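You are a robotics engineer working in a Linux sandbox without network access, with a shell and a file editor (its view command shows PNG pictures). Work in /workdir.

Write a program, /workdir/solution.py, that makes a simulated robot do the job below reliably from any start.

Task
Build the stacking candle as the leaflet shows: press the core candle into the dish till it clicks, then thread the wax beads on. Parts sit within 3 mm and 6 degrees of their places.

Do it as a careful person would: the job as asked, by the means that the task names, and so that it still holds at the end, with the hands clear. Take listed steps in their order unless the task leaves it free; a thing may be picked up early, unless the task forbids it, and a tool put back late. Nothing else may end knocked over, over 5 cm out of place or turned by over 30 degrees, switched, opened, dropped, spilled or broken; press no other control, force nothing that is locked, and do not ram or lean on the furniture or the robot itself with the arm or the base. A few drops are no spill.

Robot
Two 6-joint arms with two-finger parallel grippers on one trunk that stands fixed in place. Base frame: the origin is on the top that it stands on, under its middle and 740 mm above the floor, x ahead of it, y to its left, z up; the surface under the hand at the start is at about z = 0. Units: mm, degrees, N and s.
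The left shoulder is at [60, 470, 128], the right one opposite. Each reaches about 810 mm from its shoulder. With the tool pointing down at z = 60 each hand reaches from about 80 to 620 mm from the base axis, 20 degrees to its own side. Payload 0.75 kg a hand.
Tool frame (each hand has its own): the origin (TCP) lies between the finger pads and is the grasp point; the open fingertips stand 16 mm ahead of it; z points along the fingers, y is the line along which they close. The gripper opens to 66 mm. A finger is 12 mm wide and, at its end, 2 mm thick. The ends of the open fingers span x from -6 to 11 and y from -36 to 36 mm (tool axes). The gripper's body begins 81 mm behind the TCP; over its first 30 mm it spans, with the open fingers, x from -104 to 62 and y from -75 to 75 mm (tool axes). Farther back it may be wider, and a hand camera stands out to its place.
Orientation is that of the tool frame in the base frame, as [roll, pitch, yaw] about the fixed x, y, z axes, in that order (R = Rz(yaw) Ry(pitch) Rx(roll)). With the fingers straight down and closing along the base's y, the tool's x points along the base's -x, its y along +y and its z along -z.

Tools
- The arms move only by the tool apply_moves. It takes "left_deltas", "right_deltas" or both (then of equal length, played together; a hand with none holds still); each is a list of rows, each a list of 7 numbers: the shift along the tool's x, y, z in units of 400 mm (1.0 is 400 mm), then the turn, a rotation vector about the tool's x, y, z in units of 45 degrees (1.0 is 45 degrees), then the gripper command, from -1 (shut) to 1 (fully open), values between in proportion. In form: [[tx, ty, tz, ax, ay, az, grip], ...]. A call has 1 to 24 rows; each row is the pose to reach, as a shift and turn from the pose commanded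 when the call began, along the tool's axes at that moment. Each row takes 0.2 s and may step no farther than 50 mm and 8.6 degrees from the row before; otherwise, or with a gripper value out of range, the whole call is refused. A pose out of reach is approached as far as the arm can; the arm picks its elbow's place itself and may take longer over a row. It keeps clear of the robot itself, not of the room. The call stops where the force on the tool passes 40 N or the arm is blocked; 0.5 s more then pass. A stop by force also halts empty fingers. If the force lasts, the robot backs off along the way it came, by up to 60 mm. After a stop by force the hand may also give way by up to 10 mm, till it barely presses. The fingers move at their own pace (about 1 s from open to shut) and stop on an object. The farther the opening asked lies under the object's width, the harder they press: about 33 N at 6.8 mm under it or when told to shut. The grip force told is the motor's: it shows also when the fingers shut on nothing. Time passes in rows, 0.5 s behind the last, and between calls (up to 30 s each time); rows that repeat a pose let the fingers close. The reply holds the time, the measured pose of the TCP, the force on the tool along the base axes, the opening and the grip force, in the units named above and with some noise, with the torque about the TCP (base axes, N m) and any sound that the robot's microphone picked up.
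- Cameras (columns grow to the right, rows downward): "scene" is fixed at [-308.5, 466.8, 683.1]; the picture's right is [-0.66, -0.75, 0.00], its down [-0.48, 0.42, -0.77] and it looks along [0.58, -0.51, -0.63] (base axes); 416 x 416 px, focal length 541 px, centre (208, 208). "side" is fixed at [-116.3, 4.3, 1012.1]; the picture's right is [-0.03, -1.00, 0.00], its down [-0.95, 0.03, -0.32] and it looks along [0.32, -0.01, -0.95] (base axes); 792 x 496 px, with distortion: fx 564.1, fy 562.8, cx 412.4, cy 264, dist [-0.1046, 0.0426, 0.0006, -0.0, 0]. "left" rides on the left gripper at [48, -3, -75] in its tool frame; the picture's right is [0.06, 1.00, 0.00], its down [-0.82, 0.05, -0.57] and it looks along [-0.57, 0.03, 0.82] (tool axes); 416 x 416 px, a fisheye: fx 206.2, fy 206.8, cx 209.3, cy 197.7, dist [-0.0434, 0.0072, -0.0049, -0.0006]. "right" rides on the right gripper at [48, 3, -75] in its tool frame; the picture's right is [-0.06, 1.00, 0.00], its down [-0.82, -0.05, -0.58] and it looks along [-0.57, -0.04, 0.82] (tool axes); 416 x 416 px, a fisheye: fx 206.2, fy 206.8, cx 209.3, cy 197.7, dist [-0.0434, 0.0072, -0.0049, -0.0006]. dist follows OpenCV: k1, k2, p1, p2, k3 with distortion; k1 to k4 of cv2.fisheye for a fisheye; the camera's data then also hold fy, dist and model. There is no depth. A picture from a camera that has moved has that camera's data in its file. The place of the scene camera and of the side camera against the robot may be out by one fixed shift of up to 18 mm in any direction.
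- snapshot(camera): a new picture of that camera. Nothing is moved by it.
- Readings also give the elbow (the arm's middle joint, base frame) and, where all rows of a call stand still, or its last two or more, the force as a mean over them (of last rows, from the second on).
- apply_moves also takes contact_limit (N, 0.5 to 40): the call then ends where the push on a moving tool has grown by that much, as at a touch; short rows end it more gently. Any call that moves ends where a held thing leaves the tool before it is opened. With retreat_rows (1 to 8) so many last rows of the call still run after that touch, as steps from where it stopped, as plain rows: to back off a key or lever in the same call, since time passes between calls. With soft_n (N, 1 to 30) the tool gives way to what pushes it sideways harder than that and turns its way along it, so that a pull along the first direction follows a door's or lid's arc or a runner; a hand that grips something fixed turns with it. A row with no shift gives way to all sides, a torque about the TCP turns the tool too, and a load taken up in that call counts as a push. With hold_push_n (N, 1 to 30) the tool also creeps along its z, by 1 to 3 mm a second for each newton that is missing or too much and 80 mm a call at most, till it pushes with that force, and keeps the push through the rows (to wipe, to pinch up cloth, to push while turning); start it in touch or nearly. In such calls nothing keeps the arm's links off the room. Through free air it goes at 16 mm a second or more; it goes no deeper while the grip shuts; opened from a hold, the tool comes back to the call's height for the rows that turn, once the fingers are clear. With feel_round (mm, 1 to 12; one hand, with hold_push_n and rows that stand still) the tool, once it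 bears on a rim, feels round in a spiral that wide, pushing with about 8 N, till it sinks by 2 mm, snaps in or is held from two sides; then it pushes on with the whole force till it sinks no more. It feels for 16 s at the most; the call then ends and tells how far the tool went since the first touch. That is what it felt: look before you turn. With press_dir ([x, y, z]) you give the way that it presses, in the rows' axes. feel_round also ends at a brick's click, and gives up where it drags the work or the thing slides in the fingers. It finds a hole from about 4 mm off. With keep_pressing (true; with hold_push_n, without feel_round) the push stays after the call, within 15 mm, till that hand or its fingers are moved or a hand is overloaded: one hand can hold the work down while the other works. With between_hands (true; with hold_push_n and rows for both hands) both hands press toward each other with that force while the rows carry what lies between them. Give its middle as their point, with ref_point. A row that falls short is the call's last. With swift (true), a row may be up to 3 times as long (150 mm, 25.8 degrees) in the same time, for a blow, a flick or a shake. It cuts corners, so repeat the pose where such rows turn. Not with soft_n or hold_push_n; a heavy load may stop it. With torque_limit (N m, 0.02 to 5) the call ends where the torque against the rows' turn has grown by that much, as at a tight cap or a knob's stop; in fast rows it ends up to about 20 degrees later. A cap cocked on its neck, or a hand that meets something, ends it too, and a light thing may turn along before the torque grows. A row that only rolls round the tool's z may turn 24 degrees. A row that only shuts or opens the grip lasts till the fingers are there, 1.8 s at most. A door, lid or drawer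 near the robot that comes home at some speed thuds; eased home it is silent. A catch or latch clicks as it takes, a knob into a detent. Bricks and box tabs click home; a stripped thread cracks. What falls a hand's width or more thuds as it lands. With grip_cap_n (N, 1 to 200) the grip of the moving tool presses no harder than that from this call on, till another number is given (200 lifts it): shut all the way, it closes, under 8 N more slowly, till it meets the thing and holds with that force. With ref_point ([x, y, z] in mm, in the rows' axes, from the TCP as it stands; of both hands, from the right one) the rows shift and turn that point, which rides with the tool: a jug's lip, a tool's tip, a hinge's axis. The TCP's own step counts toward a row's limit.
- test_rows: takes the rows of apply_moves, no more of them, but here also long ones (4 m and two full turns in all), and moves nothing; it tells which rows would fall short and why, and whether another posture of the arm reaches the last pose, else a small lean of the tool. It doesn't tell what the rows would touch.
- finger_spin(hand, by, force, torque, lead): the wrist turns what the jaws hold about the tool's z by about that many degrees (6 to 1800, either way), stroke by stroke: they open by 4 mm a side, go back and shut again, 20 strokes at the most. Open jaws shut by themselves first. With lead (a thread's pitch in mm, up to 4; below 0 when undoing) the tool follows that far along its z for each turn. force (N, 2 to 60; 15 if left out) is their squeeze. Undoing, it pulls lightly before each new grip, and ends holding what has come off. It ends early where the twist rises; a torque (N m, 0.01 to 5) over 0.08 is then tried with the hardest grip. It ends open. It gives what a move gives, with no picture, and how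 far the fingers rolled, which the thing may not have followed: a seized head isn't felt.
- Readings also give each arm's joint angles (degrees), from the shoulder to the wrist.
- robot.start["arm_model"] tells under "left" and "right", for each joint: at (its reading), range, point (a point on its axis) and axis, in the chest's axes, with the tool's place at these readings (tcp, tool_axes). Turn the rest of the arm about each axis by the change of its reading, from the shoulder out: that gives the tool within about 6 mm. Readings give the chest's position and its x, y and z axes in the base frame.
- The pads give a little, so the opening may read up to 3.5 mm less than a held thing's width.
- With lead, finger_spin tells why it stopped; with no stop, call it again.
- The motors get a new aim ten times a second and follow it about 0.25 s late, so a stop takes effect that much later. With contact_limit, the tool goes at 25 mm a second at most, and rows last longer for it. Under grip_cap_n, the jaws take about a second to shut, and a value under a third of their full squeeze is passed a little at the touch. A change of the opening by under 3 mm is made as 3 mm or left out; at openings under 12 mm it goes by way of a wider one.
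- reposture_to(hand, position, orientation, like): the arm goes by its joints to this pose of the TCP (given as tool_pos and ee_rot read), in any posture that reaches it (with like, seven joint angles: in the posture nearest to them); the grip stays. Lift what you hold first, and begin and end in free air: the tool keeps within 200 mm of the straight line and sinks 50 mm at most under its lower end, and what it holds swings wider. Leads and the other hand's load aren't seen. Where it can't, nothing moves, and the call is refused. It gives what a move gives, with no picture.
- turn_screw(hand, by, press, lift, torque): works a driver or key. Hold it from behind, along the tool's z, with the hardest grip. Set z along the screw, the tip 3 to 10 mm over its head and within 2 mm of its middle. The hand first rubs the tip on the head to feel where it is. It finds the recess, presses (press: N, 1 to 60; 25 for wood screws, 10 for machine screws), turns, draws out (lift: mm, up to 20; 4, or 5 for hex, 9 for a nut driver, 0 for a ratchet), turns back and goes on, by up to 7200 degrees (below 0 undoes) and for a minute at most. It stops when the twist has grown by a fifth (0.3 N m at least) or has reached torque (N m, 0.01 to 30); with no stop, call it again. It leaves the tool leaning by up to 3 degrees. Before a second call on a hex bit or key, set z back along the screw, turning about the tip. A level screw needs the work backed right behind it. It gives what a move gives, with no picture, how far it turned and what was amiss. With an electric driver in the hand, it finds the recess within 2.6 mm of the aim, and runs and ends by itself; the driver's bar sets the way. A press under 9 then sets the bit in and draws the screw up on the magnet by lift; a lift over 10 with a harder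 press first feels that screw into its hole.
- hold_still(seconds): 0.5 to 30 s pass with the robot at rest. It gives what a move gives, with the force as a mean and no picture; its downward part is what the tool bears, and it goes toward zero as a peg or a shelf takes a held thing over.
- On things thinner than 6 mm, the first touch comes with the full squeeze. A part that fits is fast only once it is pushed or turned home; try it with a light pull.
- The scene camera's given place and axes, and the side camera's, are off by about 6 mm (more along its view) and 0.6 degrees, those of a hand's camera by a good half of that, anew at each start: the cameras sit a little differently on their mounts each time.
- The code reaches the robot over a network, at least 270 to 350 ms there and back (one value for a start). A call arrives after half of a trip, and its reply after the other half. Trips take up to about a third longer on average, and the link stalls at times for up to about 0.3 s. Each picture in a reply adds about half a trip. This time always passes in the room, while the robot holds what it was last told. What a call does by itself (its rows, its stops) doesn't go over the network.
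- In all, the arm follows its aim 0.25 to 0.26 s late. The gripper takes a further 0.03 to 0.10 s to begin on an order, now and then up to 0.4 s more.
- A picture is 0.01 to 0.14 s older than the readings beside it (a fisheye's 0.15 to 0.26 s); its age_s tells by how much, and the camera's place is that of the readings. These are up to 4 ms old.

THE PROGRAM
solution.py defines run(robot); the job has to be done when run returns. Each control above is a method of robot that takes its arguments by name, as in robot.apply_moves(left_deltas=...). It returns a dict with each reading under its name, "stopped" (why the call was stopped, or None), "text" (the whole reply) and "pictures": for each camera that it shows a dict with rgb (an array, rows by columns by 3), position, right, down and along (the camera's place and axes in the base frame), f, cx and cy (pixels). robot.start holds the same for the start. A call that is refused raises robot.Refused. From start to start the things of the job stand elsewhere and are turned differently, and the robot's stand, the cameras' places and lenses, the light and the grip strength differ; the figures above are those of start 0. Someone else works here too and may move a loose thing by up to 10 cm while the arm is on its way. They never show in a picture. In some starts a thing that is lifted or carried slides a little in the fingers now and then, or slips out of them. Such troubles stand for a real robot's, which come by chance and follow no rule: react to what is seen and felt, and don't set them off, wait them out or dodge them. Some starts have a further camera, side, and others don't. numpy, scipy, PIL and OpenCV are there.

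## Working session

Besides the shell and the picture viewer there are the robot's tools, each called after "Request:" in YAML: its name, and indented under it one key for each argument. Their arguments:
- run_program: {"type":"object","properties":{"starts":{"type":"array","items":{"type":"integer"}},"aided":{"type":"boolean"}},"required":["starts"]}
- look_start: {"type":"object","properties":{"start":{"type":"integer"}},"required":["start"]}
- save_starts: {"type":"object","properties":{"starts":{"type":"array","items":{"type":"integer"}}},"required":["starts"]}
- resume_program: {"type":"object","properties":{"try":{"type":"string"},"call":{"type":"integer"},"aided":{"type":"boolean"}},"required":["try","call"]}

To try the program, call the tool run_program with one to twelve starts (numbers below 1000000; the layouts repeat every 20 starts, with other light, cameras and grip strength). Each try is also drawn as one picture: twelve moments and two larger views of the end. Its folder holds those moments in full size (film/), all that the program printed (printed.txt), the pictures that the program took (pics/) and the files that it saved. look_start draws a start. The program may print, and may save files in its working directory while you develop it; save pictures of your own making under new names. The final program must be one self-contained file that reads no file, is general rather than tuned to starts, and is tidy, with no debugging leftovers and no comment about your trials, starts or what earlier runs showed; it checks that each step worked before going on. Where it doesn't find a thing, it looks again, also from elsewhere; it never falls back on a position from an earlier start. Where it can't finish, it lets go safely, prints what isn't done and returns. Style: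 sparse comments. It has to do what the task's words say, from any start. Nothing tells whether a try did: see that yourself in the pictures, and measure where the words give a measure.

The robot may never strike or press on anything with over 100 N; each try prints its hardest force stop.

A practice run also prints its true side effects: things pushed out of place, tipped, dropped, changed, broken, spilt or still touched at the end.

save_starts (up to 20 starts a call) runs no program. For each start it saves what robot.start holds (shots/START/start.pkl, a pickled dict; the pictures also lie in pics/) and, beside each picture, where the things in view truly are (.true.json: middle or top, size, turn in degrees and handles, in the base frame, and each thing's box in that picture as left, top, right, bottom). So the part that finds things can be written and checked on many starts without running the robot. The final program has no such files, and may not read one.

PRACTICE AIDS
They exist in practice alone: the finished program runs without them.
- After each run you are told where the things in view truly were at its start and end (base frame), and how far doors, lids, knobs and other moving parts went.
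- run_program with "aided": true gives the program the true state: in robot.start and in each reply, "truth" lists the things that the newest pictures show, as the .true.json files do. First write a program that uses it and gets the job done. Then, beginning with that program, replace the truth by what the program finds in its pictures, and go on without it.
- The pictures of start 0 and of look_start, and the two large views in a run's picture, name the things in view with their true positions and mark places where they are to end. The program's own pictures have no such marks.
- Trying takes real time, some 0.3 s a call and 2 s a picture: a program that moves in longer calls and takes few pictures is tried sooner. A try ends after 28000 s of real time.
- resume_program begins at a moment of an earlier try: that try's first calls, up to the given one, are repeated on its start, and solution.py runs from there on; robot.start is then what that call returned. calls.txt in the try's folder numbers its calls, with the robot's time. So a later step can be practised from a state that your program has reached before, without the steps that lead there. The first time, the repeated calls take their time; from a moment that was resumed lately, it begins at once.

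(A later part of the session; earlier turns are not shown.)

```bash
cd /workdir; cat src/c_parts.py src/d_arm.py
```

```text
# ---------------------------------------------------------------- the parts

def tint(hue, width, weak, strong):
    """Likeness to a colour, given by its direction in chroma and the strength from which it counts."""
    def likeness(rgb):
        c = chroma(rgb)
        off = np.abs((heading(c) - hue + 180) % 360 - 180)
        return ramp(off, width * 1.5, width * 0.7) * ramp(norm(c), weak, strong) * ramp(rgb.max(-1), 12, 26)
    return likeness


def pale(centre):
    """Likeness to a light wax in full light."""
    return lambda rgb: ramp(np.log(rgb.min(-1) + 1), 4.4, 5.5) * ramp(norm(chroma(rgb) - centre), 0.25, 0.1)


def waxy(rgb):
    """Whether a colour may be a light wax, in any light."""
    return ramp(norm(chroma(rgb) - [0.04, -0.15]), 0.5, 0.3) * ramp(rgb.max(-1), 45, 80)


BRASS, SLATE, TABLE = tint(-77, 14, 0.5, 1.0), tint(145, 55, 0.02, 0.12), tint(-64, 14, 0.12, 0.24)


class Part:
    """A solid about its z axis: a profile of (z, radius), round or with flat sides."""
    BORE = 7.3
    # How far it may shift and turn between the pads, along the tool's axes, and how far its outline may swell.
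    PLAY, SWELL = np.array([3, 0.7, 3, 1.5, 4, 1.5]), 0.25

    def __init__(self, name, likeness, profile, sides=0, grip=0.0, light=False):
        self.name, self.likeness, self.sides, self.light = name, likeness, sides, light
        self.grips = grip + np.arange(0, 8, 1.25)
        self.profile = np.array(profile, float)
        self.ring = circle(24)
        if sides:
            self.ring /= np.cos(np.radians((np.arange(24) * 15 + 180 / sides) % (360 / sides) - 180 / sides))[:, None]
        self.corners = self.solid(self.profile)
        self.half, self.width = self.profile[-1, 0], 2 * self.profile[:, 1].max()
        self.radius = norm(self.corners[:, :2]).max()
        self.reversible = np.allclose(self.profile[:, 1], self.profile[::-1, 1])
        self.p, self.R, self.seen = None, np.eye(3), True

    @property
    def standing(self):
        return abs(self.R[2, 2]) > 0.6

    def solid(self, profile):
        return np.vstack([self.ring * r + z * UP for z, r in profile])

    def placed(self, X):
        return self.p + X @ self.R.T

    def edge(self, view, z, radius, count):
        ring = circle(count)
        return view.rim(self.placed(ring * radius + z * UP), np.cross(UP, ring) @ self.R.T, ring @ self.R.T)

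    def contrast(self, inner, outer):
        fall = self.likeness(inner) - self.likeness(outer)
        return 0.4 * fall.clip(0) + waxy(inner) * any_step(inner, outer) if self.light else fall

    def outlines(self, view):
        yield *view.silhouette(self.placed(self.corners)), self.contrast
        eye = (view.eye - self.p) @ self.R
        if abs(eye[2]) - self.half > 0.15 * norm(eye):
            yield *self.edge(view, np.sign(eye[2]) * self.half, self.BORE, 18), darker

    def distance(self, X):
        Y = (X - self.p) @ self.R
        return outside(norm(Y[..., :2]) - self.radius, np.abs(Y[..., 2]) - self.half)

    def balls(self):
        """Spheres (x, y, z, radius) that fill the part, in its own frame."""
        r = min(self.half, self.radius)
        return np.c_[circle(8) * (self.radius - r), np.full(8, r + 2)]

    def skin(self):
        ends = [(z, r * share) for z, r in self.profile[[0, -1]] for share in (0.25, 0.5, 0.75)]
        sides = [a + (b - a) * t for a, b in zip(self.profile, self.profile[1:]) for t in (0.33, 0.67)]
        return np.vstack([self.corners, self.solid(ends + sides)])


class Core(Part):
    """The core candle; `sunk` is the length of its foot that is hidden."""
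    SHOULDER = 94.0
    PLAY, SWELL = np.array([0.7, 0.7, 0.7, 1, 0.7, 1]), 2.0

    def __init__(self):
        super().__init__('core candle', pale([0.04, -0.15]), [(-102.5, 6), (85, 6), (94, 1.5), (102.5, 1)], light=True)
        self.grips = np.arange(20, 51, 10)
        self.sunk = 0.0

    def outlines(self, view):
        cuts = np.linspace(self.sunk - self.half, 70, 5)
        for k, (a, b) in enumerate(zip(cuts, [*cuts[1:], np.inf])):
            profile = [(a, 6), (b, 6)] if k < 4 else [(a, 6), *self.profile[1:3]]
            X, normal = view.silhouette(self.placed(self.solid(profile)))
            z = (X - self.p) @ self.R[:, 2]
            real = ((z > a + 0.5) | (k == 0)) & (z < b - 0.5)
            if real.any():
                yield X[real], normal[real], self.contrast
            if k == 0 and not self.sunk:  # the foot counts most
                foot = np.flatnonzero(z < a + 0.5).repeat(4)
                if len(foot):
                    yield X[foot], normal[foot], self.contrast

    def ground(self, eye, z):
        """Brings the foot to this height, while both ends stay in line with the eye."""
        foot, top = self.placed(np.outer([-self.half, self.SHOULDER], UP)) - eye
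        foot, ray = foot * (z - eye[2]) / foot[2], unit(top)
        top = ray * (foot @ ray + np.sqrt((foot @ ray) ** 2 - foot @ foot + (self.half + self.SHOULDER) ** 2))
        self.R = swing(self.R[:, 2], top - foot) @ self.R
        self.p = eye + foot + self.half * self.R[:, 2]

    def balls(self):
        return np.c_[np.linspace(-96, 96, 14)[:, None] * UP, np.full(14, 7)]


class Dish(Part):
    """The dish with its brass socket, and all that is mounted on it; the origin is the socket's mouth."""
    HEIGHT, DEPTH, RIM, SOCKET = 30.0, 18.0, 65.7, 16.0

    def __init__(self):
        super().__init__('dish', SLATE, [(-self.HEIGHT, 50), (-9, self.RIM)])
        self.mounted = []

    def seat(self, part):
        """The place of the part's middle when it is mounted."""
        if isinstance(part, Core):
            return self.placed((part.half - self.DEPTH) * UP)
        below = self.mounted[1:self.mounted.index(part)] if part in self.mounted else self.mounted[1:]
        return self.placed((sum(2 * bead.half for bead in below) + part.half) * UP)

    def carry(self):
        for part in self.mounted:
            part.p, part.R = self.seat(part), self.R
            self.mounted[0].sunk = self.DEPTH + sum(2 * bead.half for bead in self.mounted[1:])

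    def outlines(self, view):
        yield *self.edge(view, -9, self.RIM, 48), self.contrast
        if len(self.mounted) < 2:
            yield *self.edge(view, 0, self.SOCKET, 24), ending(BRASS)
        if self.mounted:
            self.carry()
            yield from self.mounted[0].outlines(view)

    def distance(self, X):
        across, z = norm((X - self.p)[..., :2]), (X - self.p)[..., 2]
        return np.minimum(outside(across - self.RIM, z + 9), outside(across - self.SOCKET, z))


def make_beads():
    """The beads in the leaflet's order, from the bottom up."""
    def disc(r, half, edge):
        return [(-half, r - edge), (edge - half, r), (half - edge, r), (half, r - edge)]
    ball = [(z, np.sqrt(23.5 ** 2 - z * z)) for z in np.linspace(-17.5, 17.5, 9)]
    return [Part('pink fluted bead', tint(18, 22, 0.15, 0.5), disc(27.5, 12, 2)),
            Part('yellow hexagon bead', tint(-82, 14, 0.5, 1.0), disc(23, 10, 2), sides=6),
            Part('green ball bead', tint(-128, 17, 0.08, 0.5), ball),
            Part('white disc bead', pale([0.01, -0.04]), disc(27, 8, 2), light=True),
            Part('purple square bead', tint(60, 20, 0.15, 0.5), disc(18, 13, 1.5), sides=4),
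            Part('orange disc bead', tint(-46, 15, 0.6, 0.95), disc(21, 8, 2)),
            Part('blue cone bead', tint(138, 22, 0.27, 0.55), [(-14, 18), (-12, 19), (-6, 19), (14, 10.5)], grip=-5.0)]


# ---------------------------------------------------------------- arms

def pose_in(reply, name):
    return (np.array(reply[name + '_tool_pos'], float),
            Rotation.from_euler('xyz', reply[name + '_ee_rot'], degrees=True).as_matrix())


class Arm:
    """An arm's state, and how its true pose differs from its readings, learnt from views of the board."""
    # Doubt in the joint zeros, shoulder place, base lean, link lengths, tool offset and camera turn.
    DOUBT = np.array([4, 1, 1, 4, 2.5, 2.5, 40, 40, 2, 0.3, 0.3, 2, 2, 1.5, 1.5, 1.5, 0.4, 0.4, 0.4])
    SCATTER = np.array([1.5, 1.5, 1.5, 0.25, 0.25, 0.25])

    def __init__(self, name, start):
        self.name, self.side = name, 1 if name == 'left' else -1
        self.shoulder = np.array([60.0, 470.0 * self.side, 128.0])
        self.read(start)
        self.command = pose_in(start, name)
        self.grip = OPEN
        self.lag = np.array([[-0.1, 0.1], [-1.5, 0], [-0.7, 0.05], [0, 0.25], [-0.35, 0.05], [-0.2, 0.1]])
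        self.error, self.doubt = np.zeros(19), np.diag(self.DOUBT ** 2)
        self.shift, self.twist = np.zeros(3), np.eye(3)
        self.sightings, self.gains, self.mounts = [], [], []
        self.load = self.held = self.origin = None
        self.synced = self.parked = False
        picture, (p, R) = start['pictures'][name], self.command
        axes = Rotation.from_matrix(np.array([picture[k] for k in ('right', 'down', 'along')]).T).as_matrix()
        self.mount = R.T @ (picture['position'] - p), R.T @ axes
        self.find_fingers(picture)

    def read(self, reply):
        self.q = self.joints(*pose_in(reply, self.name))
        self.angles, self.opening = list(reply[self.name + '_joint angles']), reply[self.name + '_gripper_width']
        self.force = np.array(reply[self.name + '_ft_force'])

    def joints(self, p, R):
        return inverse(p - self.shoulder, R)

    def nominal(self, q):
        p, R, _ = forward(q)
        return p + self.shoulder, R

    def model(self, q, error):
        p, R, elbow = forward(q + error[:6], UPPER + error[11], FORE + error[12])
        lean, base = rot([*error[9:11], 0]), self.shoulder + error[6:9]
        return (p + R @ error[13:16]) @ lean.T + base, lean @ R, elbow @ lean.T + base

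    def pose(self, q=None):
        p, R, _ = self.model(self.q if q is None else q, self.error)
        return p + self.shift, self.twist @ R

    def solve(self, p, R):
        """The joint readings at which the tool truly has this pose."""
        e = self.error
        lean = rot([*e[9:11], 0])
        R = lean.T @ self.twist.T @ R
        p = (p - self.shift - self.shoulder - e[6:9]) @ lean - R @ e[13:16]
        return inverse(p, R, UPPER + e[11], FORE + e[12]) - e[:6]

    def slack(self, q):
        """Degrees left to the nearest joint limit; nor may the arm stretch or swing its elbow far out."""
        sideways = self.side * 300 * np.sin(np.radians(q[..., :2])).prod(-1)
        stretch = (q[..., 2] - 24) / 2
        return np.min([np.minimum(q - LIMITS[:, 0], LIMITS[:, 1] - q).min(-1), (85 - sideways) / 4, stretch], 0)

    def spheres(self, q, opening, loaded=True):
        """Middles and radii of spheres that cover the hand, its load and the forearm."""
        p, R, elbow = self.model(q, self.error)
        hand = [np.c_[finger_cuts(opening).reshape(-1, 3), np.zeros(8 * len(FINGER))], BODY + [0, 0, 0, 3]]
        if self.load and loaded:
            balls = self.load.balls()
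            hand.append(np.c_[self.held[0] + balls[:, :3] @ self.held[1].T, balls[:, 3]])
        hand, wrist = np.vstack(hand), (p - R[..., 2] * HAND)[..., None, :]
        forearm = wrist + (elbow[..., None, :] - wrist) * np.linspace(0.15, 0.75, 4)[:, None]
        X = np.concatenate([p[..., None, :] + hand[:, :3] @ inv(R), forearm], -2)
        return X + self.shift, np.r_[hand[:, 3], np.full(4, 40)]

    def holds(self, part):
        return self.opening > 0.6 * part.width

    def take(self, part, p, R):
        """Notes how the part sits in the hand, whose pose is given."""
        self.load, self.held = part, (R.T @ (part.p - p), R.T @ part.R)

    def view(self, picture, opening):
        view = View(picture, *self.model(self.q, self.error)[:2], (self.mount[0], rot(self.error[16:]) @ self.mount[1]), opening)
        if self.gains:
            view.balance(np.median(self.gains[-9:], 0))
        return view

    def find_fingers(self, picture):
        """Corrects the camera's place on the hand by where the open fingers show."""
        view = self.view(picture, OPEN)
        view.clear[:] = 1
        tips = Fingertips(view)
        if fit([view], tips, [4, 4, 5, 0.01, 0.01, 0.01], (20, 14, 10, 6, 3, 3))[0] > 0.55:
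            self.mounts.append(self.mount[0] - view.R.T @ (tips.p - view.p))
            self.mount = np.median(self.mounts, 0), self.mount[1]

    def misfit(self, error, q, p, R, turn):
        """How the poses seen (with the camera's turn then assumed) differ from those of the model."""
        at, axes, _ = self.model(q, error)
        seen = R @ turn @ rot(error[16:]).T
        eye = (R - seen) @ self.mount[0]
        return np.concatenate([p + eye - at, rotvec(seen @ inv(axes))], -1)

    def locate(self, view, board):
        """Fixes the view's pose by the board's edges and learns from it. Tells whether that worked."""
        guess, turn, view.board = (view.p, view.R), rot(self.error[16:]), board
        slope = np.array([self.misfit(self.error + step, self.q, *guess, turn) for step in 0.01 * np.eye(19)]) * 100
        spread = slope.T @ self.doubt @ slope + np.diag(self.SCATTER ** 2)
        reach = np.clip(14 * np.sqrt(np.trace(spread[3:, 3:])), 8, 36)
        share, matched, gained = fit([view], board, spread, np.geomspace(reach, 3, 7 if reach > 12 else 4), mover=view)
        if share < 0.45 or matched < 20:
            view.p, view.R = guess
            return False
        moved = np.r_[view.p - guess[0], rotvec(view.R @ guess[1].T)]
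        faint = gained + 1e-3 * np.diag(self.SCATTER ** -2)
        free = np.linalg.solve(faint, (gained + np.linalg.inv(spread)) @ moved)
        whiten = np.linalg.cholesky(np.linalg.inv(np.linalg.inv(faint) + np.diag(self.SCATTER ** 2) / 2)).T
        self.sightings.append((self.q, view.p, view.R, turn, whiten, free - moved))
        self.learn()
        return True

    def learn(self):
        q, p, R, turn, whiten, rest = map(np.array, zip(*self.sightings))
        near = 0.3 + 0.7 * np.exp(-(norm((q - self.q) * [1, 1, 1, 0.5, 0.5, 0.5]) / 40) ** 2)

        def residual(error):
            r = (whiten @ (self.misfit(error, q, p, R, turn) + rest)[..., None])[..., 0]
            return np.r_[(r * (near / (1 + (r * r).sum(1) / 40) ** 0.25)[:, None]).ravel(), error / self.DOUBT]

        best = least_squares(residual, self.error, x_scale=self.DOUBT, max_nfev=8)
        self.error, self.doubt = best.x, np.linalg.inv(best.jac.T @ best.jac)

    def anchor(self, view):
        """Makes the poses near here agree with this view."""
        p, R, _ = self.model(self.q, self.error)
        self.shift, self.twist = view.p - p, view.R @ R.T
```

```bash
cd /workdir; cat src/e_scene.py src/f_motion.py
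```

```text
# ---------------------------------------------------------------- the scene

def mean_over(votes, mask):
    return cv2.filter2D(votes, -1, mask / mask.sum(), borderType=cv2.BORDER_CONSTANT)


def patches(votes, radius):
    """Where the votes form a round patch with nothing like it around."""
    d = norm(grid(*[np.arange(-20, 21) * Scene.CELL] * 2)) - radius
    return mean_over(votes, d < 0) - mean_over(votes, (d > 7) & (d < 20))


def stripes(votes, axes):
    """Where the votes form a stripe as long as the core, with nothing like it on either side."""
    along, across = np.moveaxis(grid(*[np.arange(-26, 27) * Scene.CELL] * 2) @ axes, -1, 0)
    inner, *sides = (mean_over(votes, (np.abs(along) < 100) & (np.abs(across - off) < 5)) for off in (0, 17, -17))
    return inner - np.max(sides, 0)


class Scene:
    """Where the board, the parts and the obstacles are."""
    CELL, MAST, REACH = 4, 55.0, 220.0

    def __init__(self):
        self.board, self.mast = None, np.zeros(2)
        self.dish, self.core, self.beads = Dish(), Core(), make_beads()
        self.holder = Part('holder', TABLE, [(-11, 22), (11, 22)])
        self.cells = grid(range(-60, 640, self.CELL), range(-560, 560, self.CELL), [0])[:, :, 0]

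    def things(self, skip=()):
        return [t for t in (self.dish, self.core, self.holder, *self.beads) if t.p is not None and t not in skip]

    def distance(self, X, skip=()):
        """How far points are from the mast and the parts."""
        return np.min([norm(X[..., :2] - self.mast) - self.MAST] + [t.distance(X) for t in self.things(skip)], 0)

    def leeway(self, X):
        """How far points are from where other things may stand: behind the board and beyond its ends."""
        over = (X - self.board.p) @ self.board.R
        behind, beside = over[..., 0] - Board.HALF[0], np.abs(over[..., 1]) - Board.HALF[1]
        return np.minimum(outside(25 - behind, X[..., 2] - 270), outside(30 - beside, X[..., 2] - 170))

    def clearance(self, X, skip=()):
        if self.core.p is None and self.dish.p is None:
            return np.minimum(self.distance(X), X[..., 2] - 240)
        return np.min([self.distance(X, skip), self.board.distance(X), self.leeway(X)], 0)

    def supports(self, part):
        """What the part may rest on about here: the board, the table, or both, leaning on the board's edge."""
        beyond, flat = self.board.beyond(part.p), part in self.beads and part.standing
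        may = {'board': beyond < 8, 'table': beyond > (part.radius - 16 if flat else -8),
               'edge': flat and -7 < beyond < part.radius + 5}
        return [support for support in may if may[support]]

    def rest(self, part, support='board'):
        axis = part.R[:, 2]
        level = swing(axis, UP * np.sign(axis[2]) if part.standing else axis * [1, 1, 0]) @ part.R
        outward = unit(self.board.beyond(part.p + np.eye(3)) - self.board.beyond(part.p - np.eye(3)))
        leans = np.arange(6, 40) if support == 'edge' else [0]
        R = rot(np.outer(leans, np.cross(UP, outward))) @ level
        X = part.p * [1, 1, 0] + part.skin() @ inv(R)
        on_board = self.board.beyond(X) < min(1, self.board.beyond(part.p) - 3) if support == 'edge' else support == 'board'
        z = (Board.TOP * on_board - X[..., 2]).max(1)
        best = np.argmin(z + 0.02 * np.arange(len(z)))
        part.p, part.R = np.r_[part.p[:2], z[best]], R[best]

    def examine(self, part, views, reach=10):
        """Fits a part that rests near where it is thought to be. Returns how well it matches."""
        start, found = (part.p, part.R), []
        if part is self.core:
            part.sunk = 2 * self.holder.half * part.standing
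        turn = 20 if part.sides or not part.standing else 0.01
        for support in self.supports(part):
            part.p, part.R = start
            lean = 5 if support == 'edge' or not part.standing else 0.3
            for reaches, doubt in ((np.geomspace(reach * 1.5, 5, 3), reach), ((4, 3), 2)):
                self.rest(part, support)
                share, matched, _ = fit(views, part, [doubt, doubt, 0.3 + lean / 4, lean, lean, turn], reaches)
            found.append((share * min(matched / 14, 1) - 0.04 * (support == 'edge'), part.p, part.R))
        share, part.p, part.R = max(found, key=lambda f: f[0])
        return share

    def examine_held(self, part, view):
        """Fits the part in the hand, which can only have slid and turned between the pads."""
        axes, start, found = np.kron(np.eye(2), view.R), (part.p, part.R), []
        spread = axes @ np.diag(part.PLAY ** 2) @ axes.T
        if part is self.core:
            spread[:3, :3] += np.outer(part.R[:, 2], part.R[:, 2]) * 3 ** 2
        for wider, reaches, handicap in ((1, (14, 9, 6, 4, 3), 0), (4, (26, 20, 14, 9, 6, 4, 3), 0.07)):
            part.p, part.R = start
            share, matched, _ = fit([view], part, spread * wider ** 2, reaches, swell=part.SWELL)
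            found.append((share * min(matched / 14, 1) - handicap, part.p, part.R))
        share, part.p, part.R = max(found, key=lambda f: f[0])
        return share

    def examine_dish(self, view, load=None, lean=0.25):
        """Fits the dish, with the core if that is in. Tells whether it is there."""
        if load:
            view.hide(view.project(load.placed(load.corners * 1.05)))
        self.rest(self.dish)
        before = self.dish.p, self.dish.R
        share, matched, _ = fit([view], self.dish, [5, 5, 0.5, lean, lean, 0.01], (16, 10, 6, 4, 3))
        there = share > 0.3 and matched > 15
        if not there:
            self.dish.p, self.dish.R = before
        self.dish.carry()
        return there

    def examine_seat(self, part, view):
        """Tells whether the view shows the part mounted in its place."""
        seat, before = self.dish.seat(part), part.p
        part.p, part.R = seat, self.board.R
        if part is self.core:
            part.sunk = Dish.DEPTH
        share, matched, _ = fit([view], part, [2, 2, 2, 2, 2, 4], (8, 5, 4, 3))
        off, part.p = norm(part.p - seat), before
        return share > 0.35 and matched > 10 and off < 6

    def update(self, part, view):
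        """Follows up the part, and the beads that lie about, in a new view. Tells whether the part shows."""
        for bead in self.beads:
            if bead is not part and bead not in self.dish.mounted and not self.confirm(bead, view):
                self.seek(bead, [view], around=bead.p, least=0.55)
        return self.confirm(part, view) or self.seek(part, [view], around=part.p)

    def confirm(self, part, view):
        before = part.p, part.R
        if view.shows(part.p) and self.examine(part, [view]) > 0.4:
            return True
        part.p, part.R = before
        return False

    def votes(self, part, views, z):
        """How much the views speak for the part's colour at each cell at this height."""
        X, total, weight = self.cells + z * UP, 0, 0.15
        for view in views:
            rgb, clear = view.sample(view.project(X))
            sight = clear * ramp(angle(X - view.eye, -UP), 80, 40)
            total, weight = total + part.likeness(rgb) * sight, weight + sight
        return total / weight

    def charts(self, part, views, fallen):
        """Charts of where the part is likely to be, each with the ways that it may be turned there."""
        lying = [aim(a, 90) for a in range(0, 360, 10)]
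        if part is not self.core:
            turns = [spin(2, a) for a in (np.arange(3) * 120 / part.sides if part.sides else [0])]
            if fallen and part is not self.dish:
                turns += lying[:18:3] if part.reversible else [FLIP, *lying[::3]]
            yield patches(self.votes(part, views, 22), 0.45 * part.width), turns
            return
        shaft = np.mean([patches(self.votes(part, views, z), 5) for z in range(50, 181, 26)], 0)
        yield shaft * (self.board.beyond(self.cells) < (100 if fallen else 0)), [np.eye(3)]
        if fallen:
            votes = self.votes(part, views, 15)
            for R in lying[:18]:
                yield stripes(votes, R[:2, [2, 1]]), [R, R * [-1, 1, -1]]

    def guesses(self, part, views, fallen, around):
        """Likely poses of a part, from its colour."""
        charts, turns = zip(*self.charts(part, views, fallen))
        allowed = (self.board.beyond(self.cells) < self.REACH) & (norm(self.cells[..., :2] - self.mast) > self.MAST + 5)
        if around is not None:
            allowed &= norm((self.cells - around)[..., :2]) < 125
        for other in self.things((part, self.holder, self.dish) if fallen or part is self.core else (part, *self.dish.mounted)):
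            allowed &= norm((self.cells - other.p)[..., :2]) > min(other.radius, 25)
        for _ in range(3):
            k, i, j = np.unravel_index(np.argmax(np.array(charts) * allowed), np.shape(charts))
            if charts[k][i, j] < 0.08:
                return
            allowed &= norm(self.cells - self.cells[i, j]) > 35
            for R in turns[k]:
                yield self.cells[i, j] + 22 * UP, R, charts[k][i, j]

    def seek(self, part, views, fallen=False, around=None, least=0.42):
        """Looks for a part anywhere in these views. Tells whether it was found."""
        before, found = (part.p, part.R), []
        for part.p, part.R, vote in list(self.guesses(part, views, fallen, around)):
            near = sorted(views, key=lambda v: norm(v.eye - part.p) + 1000 * (not v.shows(part.p)))[:3]
            share = self.examine(part, [v for v in near if v.shows(part.p)] or near)
            found.append((share + 0.5 * vote + 0.08 * (part.R[2, 2] > 0.6), share, part.p, part.R))
        _, share, *pose = max(found, key=lambda f: f[0], default=(0, 0))
        part.p, part.R = pose if share > least else before
        if part is self.dish:
            part.carry()
        return share > least


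# ---------------------------------------------------------------- moving and looking

class Rig:
    """The robot with its soft arms, and the moves and looks that it can make."""
    CLOSE = np.array([0.12, 0.15, 0.15, 0.4, 0.25, 0.5])
    MARGIN = 30.0

    def __init__(self, robot):
        self.robot, self.scene = robot, Scene()
        self.arms = [Arm(name, robot.start) for name in ('left', 'right')]
        self.random = np.random.default_rng(0)
        self.clicked = False

    def call(self, arm, command, tool, **arguments):
        try:
            reply = getattr(self.robot, tool)(**arguments)
        except self.robot.Refused as refusal:
            arm.synced = False
            raise Trouble(f'a move was refused: {refusal}') from None
        arm.command, arm.parked = command, False
        for each in self.arms:
            each.read(reply)
            if reply['stopped']:
                each.command, each.synced = pose_in(reply, each.name), False
        self.clicked |= 'snap' in str(reply.get('heard'))
        if arm.load and not arm.holds(arm.load):
            raise Trouble(f'the {arm.load.name} left the fingers')
        if reply['stopped']:
            raise Trouble(f'the {arm.name} arm was stopped: {reply["stopped"]}')

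    def play(self, arm, commands):
        """Commands these joint angles, one to a row."""
        (p0, R0), (p, R) = arm.command, arm.nominal(np.array(commands))
        rows = np.c_[(p - p0) @ R0 / 400, rotvec(R0.T @ R) / 45, np.full(len(p), 2 * arm.grip / OPEN - 1)]
        self.call(arm, (p[-1], R[-1]), 'apply_moves', **{arm.name + '_deltas': rows.tolist()})

    def set_grip(self, arm, opening):
        arm.grip = min(opening, OPEN)
        self.play(arm, [arm.joints(*arm.command)] * 4)

    def sync(self, arm, p, R):
        """A short move by the joints, after which the commanded pose is known exactly."""
        angles = Rotation.from_matrix(R).as_euler('xyz', degrees=True).tolist()
        self.call(arm, (p, R), 'reposture_to', hand=arm.name, position=p.tolist(), orientation=angles, like=arm.angles)
        arm.synced = True

    def drive(self, arm, aims, insist=False, free=True):
        """Leads the joints through these readings, commanding each one ahead by what it trails."""
        start, command = arm.q, arm.joints(*arm.command)
        low, high = arm.lag.T
        if insist:
            low, high = np.minimum(low, command - start), np.maximum(high, command - start)
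        held, way, commands = start, np.zeros(6), [command]
        for q in aims:
            moving = np.abs(q - held) > self.CLOSE
            held, way = np.where(moving, q, held), np.where(moving, np.sign(q - held), way)
            commands.append(np.where(way == 0, command, q + np.where(way > 0, high, low)))
        self.play(arm, ndimage.uniform_filter1d(commands + commands[-1:], 3, axis=0, mode='nearest'))
        if free:
            for j in np.flatnonzero((arm.q - start) * way > 0.25):
                known = arm.lag[j, int(way[j] > 0)]
                arm.lag[j, int(way[j] > 0)] += 0.4 * np.clip(commands[-1][j] - arm.q[j] - known, -0.5, 0.5)

    def follow(self, arm, path, pace, free=True):
        p, R = arm.nominal(path)
        steps = np.maximum(norm(np.diff(p, axis=0)) / pace, norm(rotvec(R[1:] @ inv(R[:-1]))) / 6.5)
        way = np.r_[0, np.cumsum(steps + 1e-6)]
        calls = int(way[-1] / 13) + 1
        for k in range(calls):
            t = np.linspace(0, 1, int(1.5 * way[-1] / calls) + 3)[1:]
            at = (k + t * t * (3 - 2 * t)) * way[-1] / calls
            self.drive(arm, np.array([np.interp(at, way, joint) for joint in path.T]).T, free=free)

    def reach(self, arm, p, R, pace=15, settle=0, free=True):
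        """Moves the tool in a straight line to this true pose."""
        (p0, R0), t = arm.pose(), np.linspace(0, 1, 12)[:, None]
        path = arm.solve(p0 + (p - p0) * t, rot(rotvec(R @ R0.T) * t) @ R0)
        if arm.slack(path).min() < min(-3, arm.slack(arm.q) - 0.5):
            raise Trouble(f'a pose is out of the {arm.name} arm\'s reach')
        if (np.abs(path[-1] - arm.q) > self.CLOSE).any():
            self.follow(arm, path, pace, free)
        for _ in range(settle):
            if (np.abs(path[-1] - arm.q) > self.CLOSE).any() and norm(arm.pose()[0] - p) > 0.7:
                self.drive(arm, path[[-1, -1]], insist=True, free=free)

    def route(self, arm, goal):
        """The corners of a way by the joints that keeps clear of everything."""
        opening = arm.opening if arm.load else max(arm.grip, arm.opening)
        ends, radii = arm.spheres(np.array([arm.q, goal]), opening)
        room = self.scene.clearance(ends, [arm.load]) - radii
        slack = min(arm.slack(arm.q), arm.slack(goal), 0) - 1

        def clear(q, margin):
            X = arm.spheres(q, opening)[0]
            wanted = np.minimum(margin, (room[:, None] - 2 + margin / 150 * norm(X - ends[:, None])).min(0))
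            return (self.scene.clearance(X, [arm.load]) - radii > wanted).all(-1) & (arm.slack(q) > slack)

        for margin in (self.MARGIN, self.MARGIN / 2, self.MARGIN / 4):
            nodes = arm.q + (goal - arm.q) * self.random.uniform(-0.3, 1.3, (300, 1)).clip(0, 1)
            nodes += self.random.normal(0, [12, 15, 15, 15, 15, 15], (300, 6)) * self.random.uniform(0.3, 1.5, (300, 1))
            nodes = np.vstack([arm.q, goal, nodes[clear(nodes, margin * 1.3)]])
            cost = norm((nodes[:, None] - nodes) * [1, 1, 1, 0.4, 0.5, 0.3]) + 12
            for _ in range(400):
                before, way = dijkstra(cost, indices=1, return_predecessors=True)[1], [0]
                while before[way[-1]] >= 0:
                    way.append(before[way[-1]])
                if way[-1] != 1:
                    break
                for a, b in zip(way, way[1:]):
                    if not clear(np.linspace(nodes[a], nodes[b], int(cost[a, b] / 1.5)), margin).all():
                        cost[a, b] = cost[b, a] = 0
                        break
                else:
                    return nodes[way[1:]]
        raise Trouble(f'the {arm.name} arm finds no clear way')

    def travel(self, arm, p, R):
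        for other in self.arms:
            if other is not arm and not other.parked:
                self.park(other)
        self.go(arm, p, R)

    def go(self, arm, p, R):
        if not arm.synced:
            with suppress(Trouble):
                self.sync(arm, *arm.command)
        arm.shift, arm.twist = np.zeros(3), np.eye(3)
        for corner in self.route(arm, arm.solve(p, R)):
            self.follow(arm, np.linspace(arm.q, corner, 30), 25 if arm.load else 35)

    def park(self, arm):
        self.go(arm, np.array([330.0, 400.0 * arm.side, 320.0]), aim(-25 * arm.side, 10))
        arm.parked = True

    def rise(self, arm):
        """Lifts the hand from where it starts, leaning it outward as far as that needs."""
        p, R = pose_in(self.robot.start, arm.name)
        p[2] = max(p[2], 310)
        poses = rot(unit(np.cross(p - arm.shoulder, UP)) * np.arange(0, 51, 5)[:, None]) @ R
        self.sync(arm, p, poses[np.argmax(arm.slack(arm.joints(p, poses)).clip(None, 5))])

    def align(self, arm, picture):
        """Finds the board in an arm's first picture. The very first one fixes the frame."""
        view = arm.view(picture, arm.opening)
        seen = Board.seek(view)
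        gain = seen and seen.gain(view)
        if gain is None:
            return None
        view.balance(gain)
        if self.scene.board is None and fit([view], seen, [15, 15, 0.01, 0.01, 0.01, 3], (30, 20))[1] < 5:
            return None
        board = self.scene.board = self.scene.board or seen
        turn = board.R @ seen.R.T
        view.p, view.R = board.p + turn @ (view.p - seen.p), turn @ view.R
        fit([view], board, [12, 12, 8, 4, 4, 4], (30, 20, 14, 10), mover=view)
        return view

    def look(self, arm):
        """A picture from the hand's camera, placed by the board's edges; None till the board has been seen."""
        picture = self.robot.snapshot(camera=arm.name)['pictures'][arm.name]
        if arm.opening > OPEN - 1 and len(arm.mounts) < 5:
            arm.find_fingers(picture)
        view = arm.view(picture, arm.opening) if arm.sightings else self.align(arm, picture)
        if view and arm.locate(view, self.scene.board):
            arm.anchor(view)
            gain = self.scene.board.gain(view)
            arm.gains += [] if gain is None else [gain]
        elif arm.sightings:
            view.p, view.R = arm.pose()
        return view if arm.sightings else None
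```

```bash
cd /workdir; cat src/g_plan.py src/h_job.py
```

```text
# ---------------------------------------------------------------- choosing grips

class Planner(Rig):
    """Chooses the arm and the grip with which a part can be both picked up and put in its place."""
    PAD, END = np.array([3.5, 0, 9.5]), np.array([3.5, 0, 16])
    BACK, LIFT = 75.0, 60.0

    def rate(self, arm, p, R, opening, part, spare=3.0):
        """The cost of each row of tool poses, endless where one is out of reach or touches something."""
        q = arm.solve(p, R)
        slack = arm.slack(q).min(-1)
        cost, able = np.full(len(q), np.inf), slack > spare
        if able.any():
            X, radii = arm.spheres(q[able], opening, loaded=False)
            ground, near, leeway = ((d - radii).min((1, 2)) for d in (
                self.scene.board.distance(X), self.scene.distance(X, [part]), self.scene.leeway(X)))
            cost[able] = (3 * np.exp(-slack[able] / 9) + 3 * np.exp(-near.clip(0) / 8) + (15 - leeway).clip(0) / 20
                          + np.where((ground > spare / 2) & (near > spare), 0, np.inf))
        return cost

    def opening_for(self, part):
        return min(part.width + 22, OPEN)

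    def heights(self, part):
        """The heights of the part's middle between which it has to come straight down onto its place."""
        mouth = self.scene.dish.p[2]
        if part is self.scene.core:
            return mouth + part.half + 25, mouth + part.half - Dish.DEPTH - 12
        tip = mouth - Dish.DEPTH + 2 * self.scene.core.half
        return tip + part.half + 22, max(self.scene.dish.seat(part)[2] + 4, tip - 100)

    def placing(self, arm, part, held, spare=3.0):
        """The best turn of the part over the dish for this grip, with its cost."""
        turns = np.arange(0, 360, 7.5)
        Q = self.scene.board.R @ spin(2, turns)
        R = (Q @ held[1].T)[:, None]
        middles = self.scene.dish.p * [1, 1, 0] + np.linspace(*self.heights(part), 3)[:, None] * UP
        p = middles - R @ held[0]
        p = np.concatenate([p, p[:, -1:] - R[..., 2] * self.BACK / 2], 1)
        cost = self.rate(arm, p, R, self.opening_for(part), part, spare)
        if part.light and part is not self.scene.core:
            cost += 0.8 * (R[:, 0, :, 2] @ self.scene.board.R[:, 0]).clip(0)  # it would not show against the leaflet
        if part.sides:
            cost += 2.5 * (turns % (360 / part.sides) != 0)
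        return cost.min(), Q[cost.argmin()]

    def taking(self, arm, part, p, R, spare=3.0):
        """The cost of coming in to each of these tool poses, and of lifting the part from there."""
        p, R = p[:, None], R[:, None]
        p = np.concatenate([p, p - R[..., 2] * self.BACK / 2, p - R[..., 2] * self.BACK, p + UP * self.LIFT], 1)
        return self.rate(arm, p, R, self.opening_for(part), part, spare)

    def plan(self, part):
        """The arm, and the part's pose in that hand (and the part's axes that this is meant for)."""
        step = 360 / part.sides if part.sides else 15
        options = []
        for axes in [part.R] + [part.R @ FLIP] * part.reversible:
            for tilt in (20, 28, 34, 40, 45, 55, 65, -25, -40):
                azimuth, grip = grid(np.arange(90, 450, step), part.grips).reshape(-1, 2).T
                turn = inv(aim(azimuth, tilt))
                offset = self.PAD - turn[..., 2] * grip[:, None]
                R = axes @ inv(turn)
                p = part.p - (R @ offset[..., None])[..., 0]
                for arm in self.arms:
                    cost = self.taking(arm, part, p, R)
                    cost += 1.5 * (grip - part.grips[0]) / np.ptp(part.grips) + abs(tilt - 40) / 15
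                    cost += norm(arm.solve(p - R[..., 2] * self.BACK, R) - arm.q).clip(0, 40) / 60
                    k = cost.argmin()
                    if np.isfinite(cost[k]):
                        held = offset[k], turn[k]
                        options.append((cost[k] + self.placing(arm, part, held)[0], arm, held, axes))
        cost, *best = min(options, key=lambda option: option[0], default=[np.inf])
        if not np.isfinite(cost):
            raise Trouble(f'there is no way to take the {part.name} and put it in its place')
        arm, held, part.R = best
        return arm, held

    def plan_pose(self, point, offset, tilts, heights, opening, part=None):
        """An arm and a tool pose that has the point at this offset, with room to move up and down."""
        azimuth, tilt = grid(range(0, 360, 15), tilts).reshape(-1, 2).T
        R = aim(azimuth, tilt)
        p = point - R @ offset
        cost = np.array([self.rate(arm, p[:, None] + np.outer(heights, UP), R[:, None], opening, part) + 0.5 * arm.parked
                         for arm in self.arms])
        cost += tilt / 5 + self.random.uniform(0, 0.5, cost.shape)
        if not np.isfinite(cost.min()):
            raise Trouble('no hand reaches the candle')
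        a, k = np.unravel_index(cost.argmin(), cost.shape)
        return self.arms[a], p[k], R[k]


# ---------------------------------------------------------------- the job

class Builder(Planner):
    # Places to look from, for the left arm: x, y, z, azimuth and tilt of the tool.
    STATIONS = [(310, 290, 315, -35, 0), (200, 150, 310, 0, 0), (190, 240, 310, -90, 0),
                (400, 210, 295, -90, 0), (330, 330, 310, 10, 0)]
    MORE_STATIONS = [(250, 60, 300, -120, 5), (300, 130, 300, 0, 0), (380, 60, 290, -60, 20), (250, 330, 300, 80, 0)]
    TRIES = 9

    def tour(self, arm, stations):
        arm.grip = arm.grip if arm.load else OPEN
        for x, y, z, azimuth, tilt in stations:
            self.travel(arm, np.array([x, y * arm.side, z], float), aim(azimuth * arm.side, tilt))
            view = self.look(arm)
            if view:
                yield view

    def survey(self):
        scene, views = self.scene, []
        for arm in self.arms:
            self.rise(arm)
        for arm in self.arms:
            seen = list(self.tour(arm, self.STATIONS))
            if len(arm.sightings) < 4:
                seen += self.tour(arm, self.MORE_STATIONS)
            if len(arm.sightings) < 2:
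                raise Trouble(f'the {arm.name} hand does not see the work board')
            views += seen[1:]
        scene.mast = np.mean([arm.error[6:8] for arm in self.arms], 0)
        for part in [part for part in (scene.dish, scene.core, *scene.beads) if not scene.seek(part, views)]:
            self.search(part)
        scene.holder.p = scene.core.p * [1, 1, 0] + (Board.TOP + scene.holder.half) * UP

    def search(self, part):
        """Looks for a lost part from place after place."""
        views = []
        for arm in sorted(self.arms, key=lambda arm: arm.parked):
            for view in self.tour(arm, self.STATIONS + self.MORE_STATIONS):
                views.append(view)
                if len(views) > 2 and self.scene.seek(part, views, fallen=True):
                    return
        raise Trouble(f'the {part.name} is nowhere to be seen')

    def pose_for(self, p, R, held):
        """The tool pose that goes with this pose of the part."""
        R = R @ held[1].T
        return p - R @ held[0], R

    def near(self, arm, p, R, distance, turn):
        at, axes = arm.pose()
        return norm(at - p) < distance and norm(rotvec(R @ axes.T)) < turn

    def withdraw(self, arm):
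        """Draws the hand back along its fingers, as far as the arm can."""
        p, R = arm.pose()
        way = p - np.linspace(0, self.BACK, 11)[:, None] * R[:, 2]
        slack = arm.slack(arm.solve(way, R))
        self.reach(arm, way[np.logical_and.accumulate(slack > min(-2, slack[0] - 0.1))][-1], R)

    def let_go(self, arm, part):
        arm.load = None
        self.set_grip(arm, self.opening_for(part))
        self.withdraw(arm)

    # Picking up

    def come_over(self, part):
        """Brings the open fingers round the part, looking on the way whether it still lies there."""
        seen_by = None
        for _ in range(10):
            arm, held = self.plan(part)
            p, R = self.pose_for(part.p, part.R, held)
            p = p - self.BACK * R[:, 2]
            if seen_by is arm and self.near(arm, p, R, 25, 20):
                if self.close_in(arm, part, held):
                    return arm
                self.withdraw(arm)
            else:
                arm.grip = self.opening_for(part)
                self.travel(arm, p, R)
            seen_by = arm
            if not self.scene.update(part, self.look(arm)):
                seen_by = None
                self.search(part)
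        raise Trouble(f'the fingers do not get round the {part.name}')

    def close_in(self, arm, part, held):
        planned = part.p
        for back in (self.BACK, 22, 0, 0, 0):
            p, R = self.pose_for(part.p, part.R, held)
            if back != 22 and self.near(arm, p - back * R[:, 2], R, 10 if back else 2.5, 4):
                continue
            if not np.isfinite(self.taking(arm, part, p[None], R[None], spare=0)):
                return False
            self.reach(arm, p - back * R[:, 2], R, settle=0 if back else 1)
            if self.scene.examine(part, [self.look(arm)], 6) < 0.25 or norm(part.p - planned) > 12:
                return False
        return self.near(arm, *self.pose_for(part.p, part.R, held), 5, 8)

    def fetch(self, part):
        arm = self.come_over(part)
        p, R = arm.pose()
        self.set_grip(arm, 0)
        if abs(arm.opening + 1 - part.width) > 4.5:
            self.let_go(arm, part)
            raise Trouble(f'the grip on the {part.name} is not right')
        arm.origin = part.p, part.R
        part.p = part.p - R[:, 1] * ((part.p - p) @ R[:, 1])
        arm.take(part, p, R)
        p, R = arm.pose()
        self.reach(arm, p + 28 * UP, R, pace=8)
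        self.reach(arm, p + self.LIFT * UP, R)
        return arm

    def put_back(self, arm):
        part, (p, R) = arm.load, self.pose_for(*arm.origin, arm.held)
        self.travel(arm, p + self.LIFT * UP, R)
        self.reach(arm, p + 25 * UP, R, settle=2)
        self.reach(arm, p + UP, R, pace=6, free=False)
        part.p, part.R = arm.origin
        self.let_go(arm, part)

    # Putting in place

    def watch(self, arm):
        """Looks at how the part sits in the hand. Returns the view and the part's match."""
        view, part = self.look(arm), arm.load
        part.p, part.R = view.p + view.R @ arm.held[0], view.R @ arm.held[1]
        share = self.scene.examine_held(part, view)
        if share > 0.22:
            arm.take(part, view.p, view.R)
        return view, share

    def bring_over(self, arm):
        """Carries the load to above its place and gives the turn that it is to have there."""
        part, scene = arm.load, self.scene
        self.watch(arm)
        for _ in range(4):
            cost, Q = self.placing(arm, part, arm.held, spare=0)
            if not np.isfinite(cost):
                raise Trouble(f'the {part.name} cannot be put in its place as it is held')
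            planned = scene.dish.p
            self.travel(arm, *self.pose_for(np.r_[planned[:2], self.heights(part)[0]], Q, arm.held))
            view, _ = self.watch(arm)
            if not scene.examine_dish(view, part) and not scene.seek(scene.dish, [view]):
                self.search(scene.dish)
            elif norm(scene.dish.p - planned) < 15:
                return Q
        raise Trouble('the dish does not stay in its place')

    def lower(self, arm, Q, z, **options):
        """Moves the load's middle to this height on the candle's axis. Returns how far it stays above that."""
        p, R = self.pose_for(np.r_[self.scene.dish.p[:2], z], Q, arm.held)
        self.reach(arm, p, R, **options)
        return arm.pose()[0][2] - p[2]

    def centre(self, arm, Q, z, within, rounds):
        """Moves and looks till the load's lower end is on the candle's axis."""
        part = arm.load
        for _ in range(rounds):
            self.lower(arm, Q, z, settle=2)
            view, share = self.watch(arm)
            sure = self.scene.examine_dish(view, part) and share > 0.15
            miss = norm((part.placed(-part.half * UP) - self.scene.dish.p)[:2])
            if sure and miss < within and angle(part.R[:, 2], UP) < 2.5:
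                return True
        return sure and miss < 2 * within

    def insert(self, arm):
        """Sets the core into the socket and presses it as far as the grip allows."""
        scene, core = self.scene, self.scene.core
        core.sunk, self.clicked = 0, False
        Q = self.bring_over(arm)
        mouth = scene.dish.p[2] + core.half
        for _ in range(4):
            self.centre(arm, Q, mouth + 14, 3, 2)
            if not self.centre(arm, Q, mouth + 7, 1, 5):
                continue
            if all(self.lower(arm, Q, mouth - depth, pace=5, free=False) < 6.5 for depth in (2, 8, 11, 15)):
                return self.press(arm, 28)
            view, _ = self.watch(arm)  # the foot stands on the socket's rim, which tells how far off it is
            core.ground(view.eye, scene.dish.p[2])
            arm.take(core, view.p, view.R)
            p, R = arm.pose()
            self.reach(arm, p + 10 * UP, R)
        raise Trouble('the core does not go into the socket')

    def press(self, arm, most):
        """Presses straight down till it clicks, the force is reached or the fingers slide, and eases off."""
        (p, R), (start, axes) = arm.command, arm.pose()
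        for _ in range(28):
            off, turned = arm.pose()[0] - start, rotvec(arm.pose()[1] @ axes.T)
            if self.clicked or arm.force[2] > most or off[2] < -7:
                break
            p, R = p - 0.7 * off * [1, 1, 0] - 3 * UP, rot(-0.7 * turned) @ R
            self.play(arm, [arm.joints(p, R)] * 3)
        self.play(arm, np.linspace(arm.joints(*arm.command), arm.q + arm.lag.mean(1), 6))

    def push_home(self):
        """Presses the core on its shoulder, with the fingers shut round the wick."""
        scene, core = self.scene, self.scene.core
        arm, p, R = self.plan_pose(core.placed(core.SHOULDER * UP), self.END, range(8, 33, 4), (-20, 35), 24, core)
        arm.grip = 24
        self.travel(arm, p + 35 * UP, R)
        try:
            for above in (15, 1, 1, 1):
                if not scene.examine_dish(self.look(arm), lean=1):
                    raise Trouble('the core does not stand where it was')
                p = core.placed((core.SHOULDER + above) * UP) - R @ self.END
                if not self.near(arm, p, R, 1.5, 3):
                    self.reach(arm, p, R, settle=1)
            self.set_grip(arm, 0)
            self.press(arm, 34)
        finally:
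            self.set_grip(arm, 24)
            self.reach(arm, arm.pose()[0] + 35 * UP, R)
        if not self.clicked:
            raise Trouble('the core has not clicked')
        scene.examine_dish(self.look(arm))

    def thread(self, arm):
        """Leads the bead over the wick and down the core."""
        bead = arm.load
        Q = self.bring_over(arm)
        top, low = self.heights(bead)
        for _ in range(3):
            if self.centre(arm, Q, top - 8, 1.5, 4):
                steps = np.linspace(top - 8, low, int((top - low) / 18) + 2)[1:]
                if all(self.lower(arm, Q, z, pace=8, free=False) < 7 or z < top - 2 * bead.half - 55 for z in steps):
                    return
        raise Trouble(f'the {bead.name} does not go onto the core')

    # Checking, and getting over mishaps

    def empty(self, arm):
        """Lets go of what is on the candle or has slipped away, and puts anything else back."""
        part, scene = arm.load, self.scene
        p, R = arm.pose()
        off = p + R @ arm.held[0] - scene.dish.p
        on_candle = norm(off[:2]) < 12 and off[2] + scene.dish.p[2] < self.heights(part)[0] - 32
        if arm.holds(part) and not on_candle:
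            return self.put_back(arm)
        part.p, part.R, part.seen = scene.dish.seat(part), np.eye(3), False
        self.let_go(arm, part)

    def is_mounted(self, part):
        """Looks whether the part is in its place, from here and then from elsewhere."""
        scene, dish = self.scene, self.scene.dish
        arm = min(self.arms, key=lambda arm: arm.parked)
        for look in range(3):
            if look or norm((arm.pose()[0] - dish.p)[:2]) > 110:
                point = np.r_[dish.p[:2], max(dish.seat(part)[2], 110)]
                arm, p, R = self.plan_pose(point, 100 * UP, [36, 40], [0], OPEN)
                arm.grip = OPEN
                self.travel(arm, p, R)
            view = self.look(arm)
            if (scene.examine_dish(view) or scene.seek(dish, [view], around=dish.p)) and scene.examine_seat(part, view):
                dish.mounted.append(part)
                dish.carry()
                return True
        return False

    def mount(self, part):
        """Gets one part into its place; after a mishap it takes stock and tries again."""
        mounted = self.scene.dish.mounted
        for _ in range(self.TRIES):
            try:
                for arm in self.arms:
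                    if arm.load:
                        self.empty(arm)
                if not part.seen and not self.is_mounted(part):
                    self.search(part)
                part.seen = True
                if part not in mounted:
                    (self.insert if part is self.scene.core else self.thread)(self.fetch(part))
                    continue
                if not self.clicked:
                    self.push_home()
                return
            except Trouble as trouble:
                print(f'Mishap: {trouble}.')
                if part in mounted:
                    mounted.remove(part)
                    part.seen = False
        raise Trouble(f'the {part.name} could not be put in its place')

    def finish(self):
        """Leaves the hands empty and clear, and says what is not done."""
        for arm in self.arms:
            with suppress(Trouble):
                if arm.load:
                    self.empty(arm)
            with suppress(Trouble):
                if arm.load:
                    self.let_go(arm, arm.load)
                if arm.sightings and not arm.parked:
                    self.park(arm)
        scene = self.scene
        missing = [part.name for part in (scene.core, *scene.beads) if part not in scene.dish.mounted or not self.clicked]
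        print(f'Not in place: {", ".join(missing)}.' if missing else 'The stacking candle is built.')


def run(robot):
    builder = Builder(robot)
    try:
        builder.survey()
        for part in (builder.scene.core, *builder.scene.beads):
            builder.mount(part)
    except Trouble as trouble:
        print(f'Giving up: {trouble}.')
    builder.finish()
```

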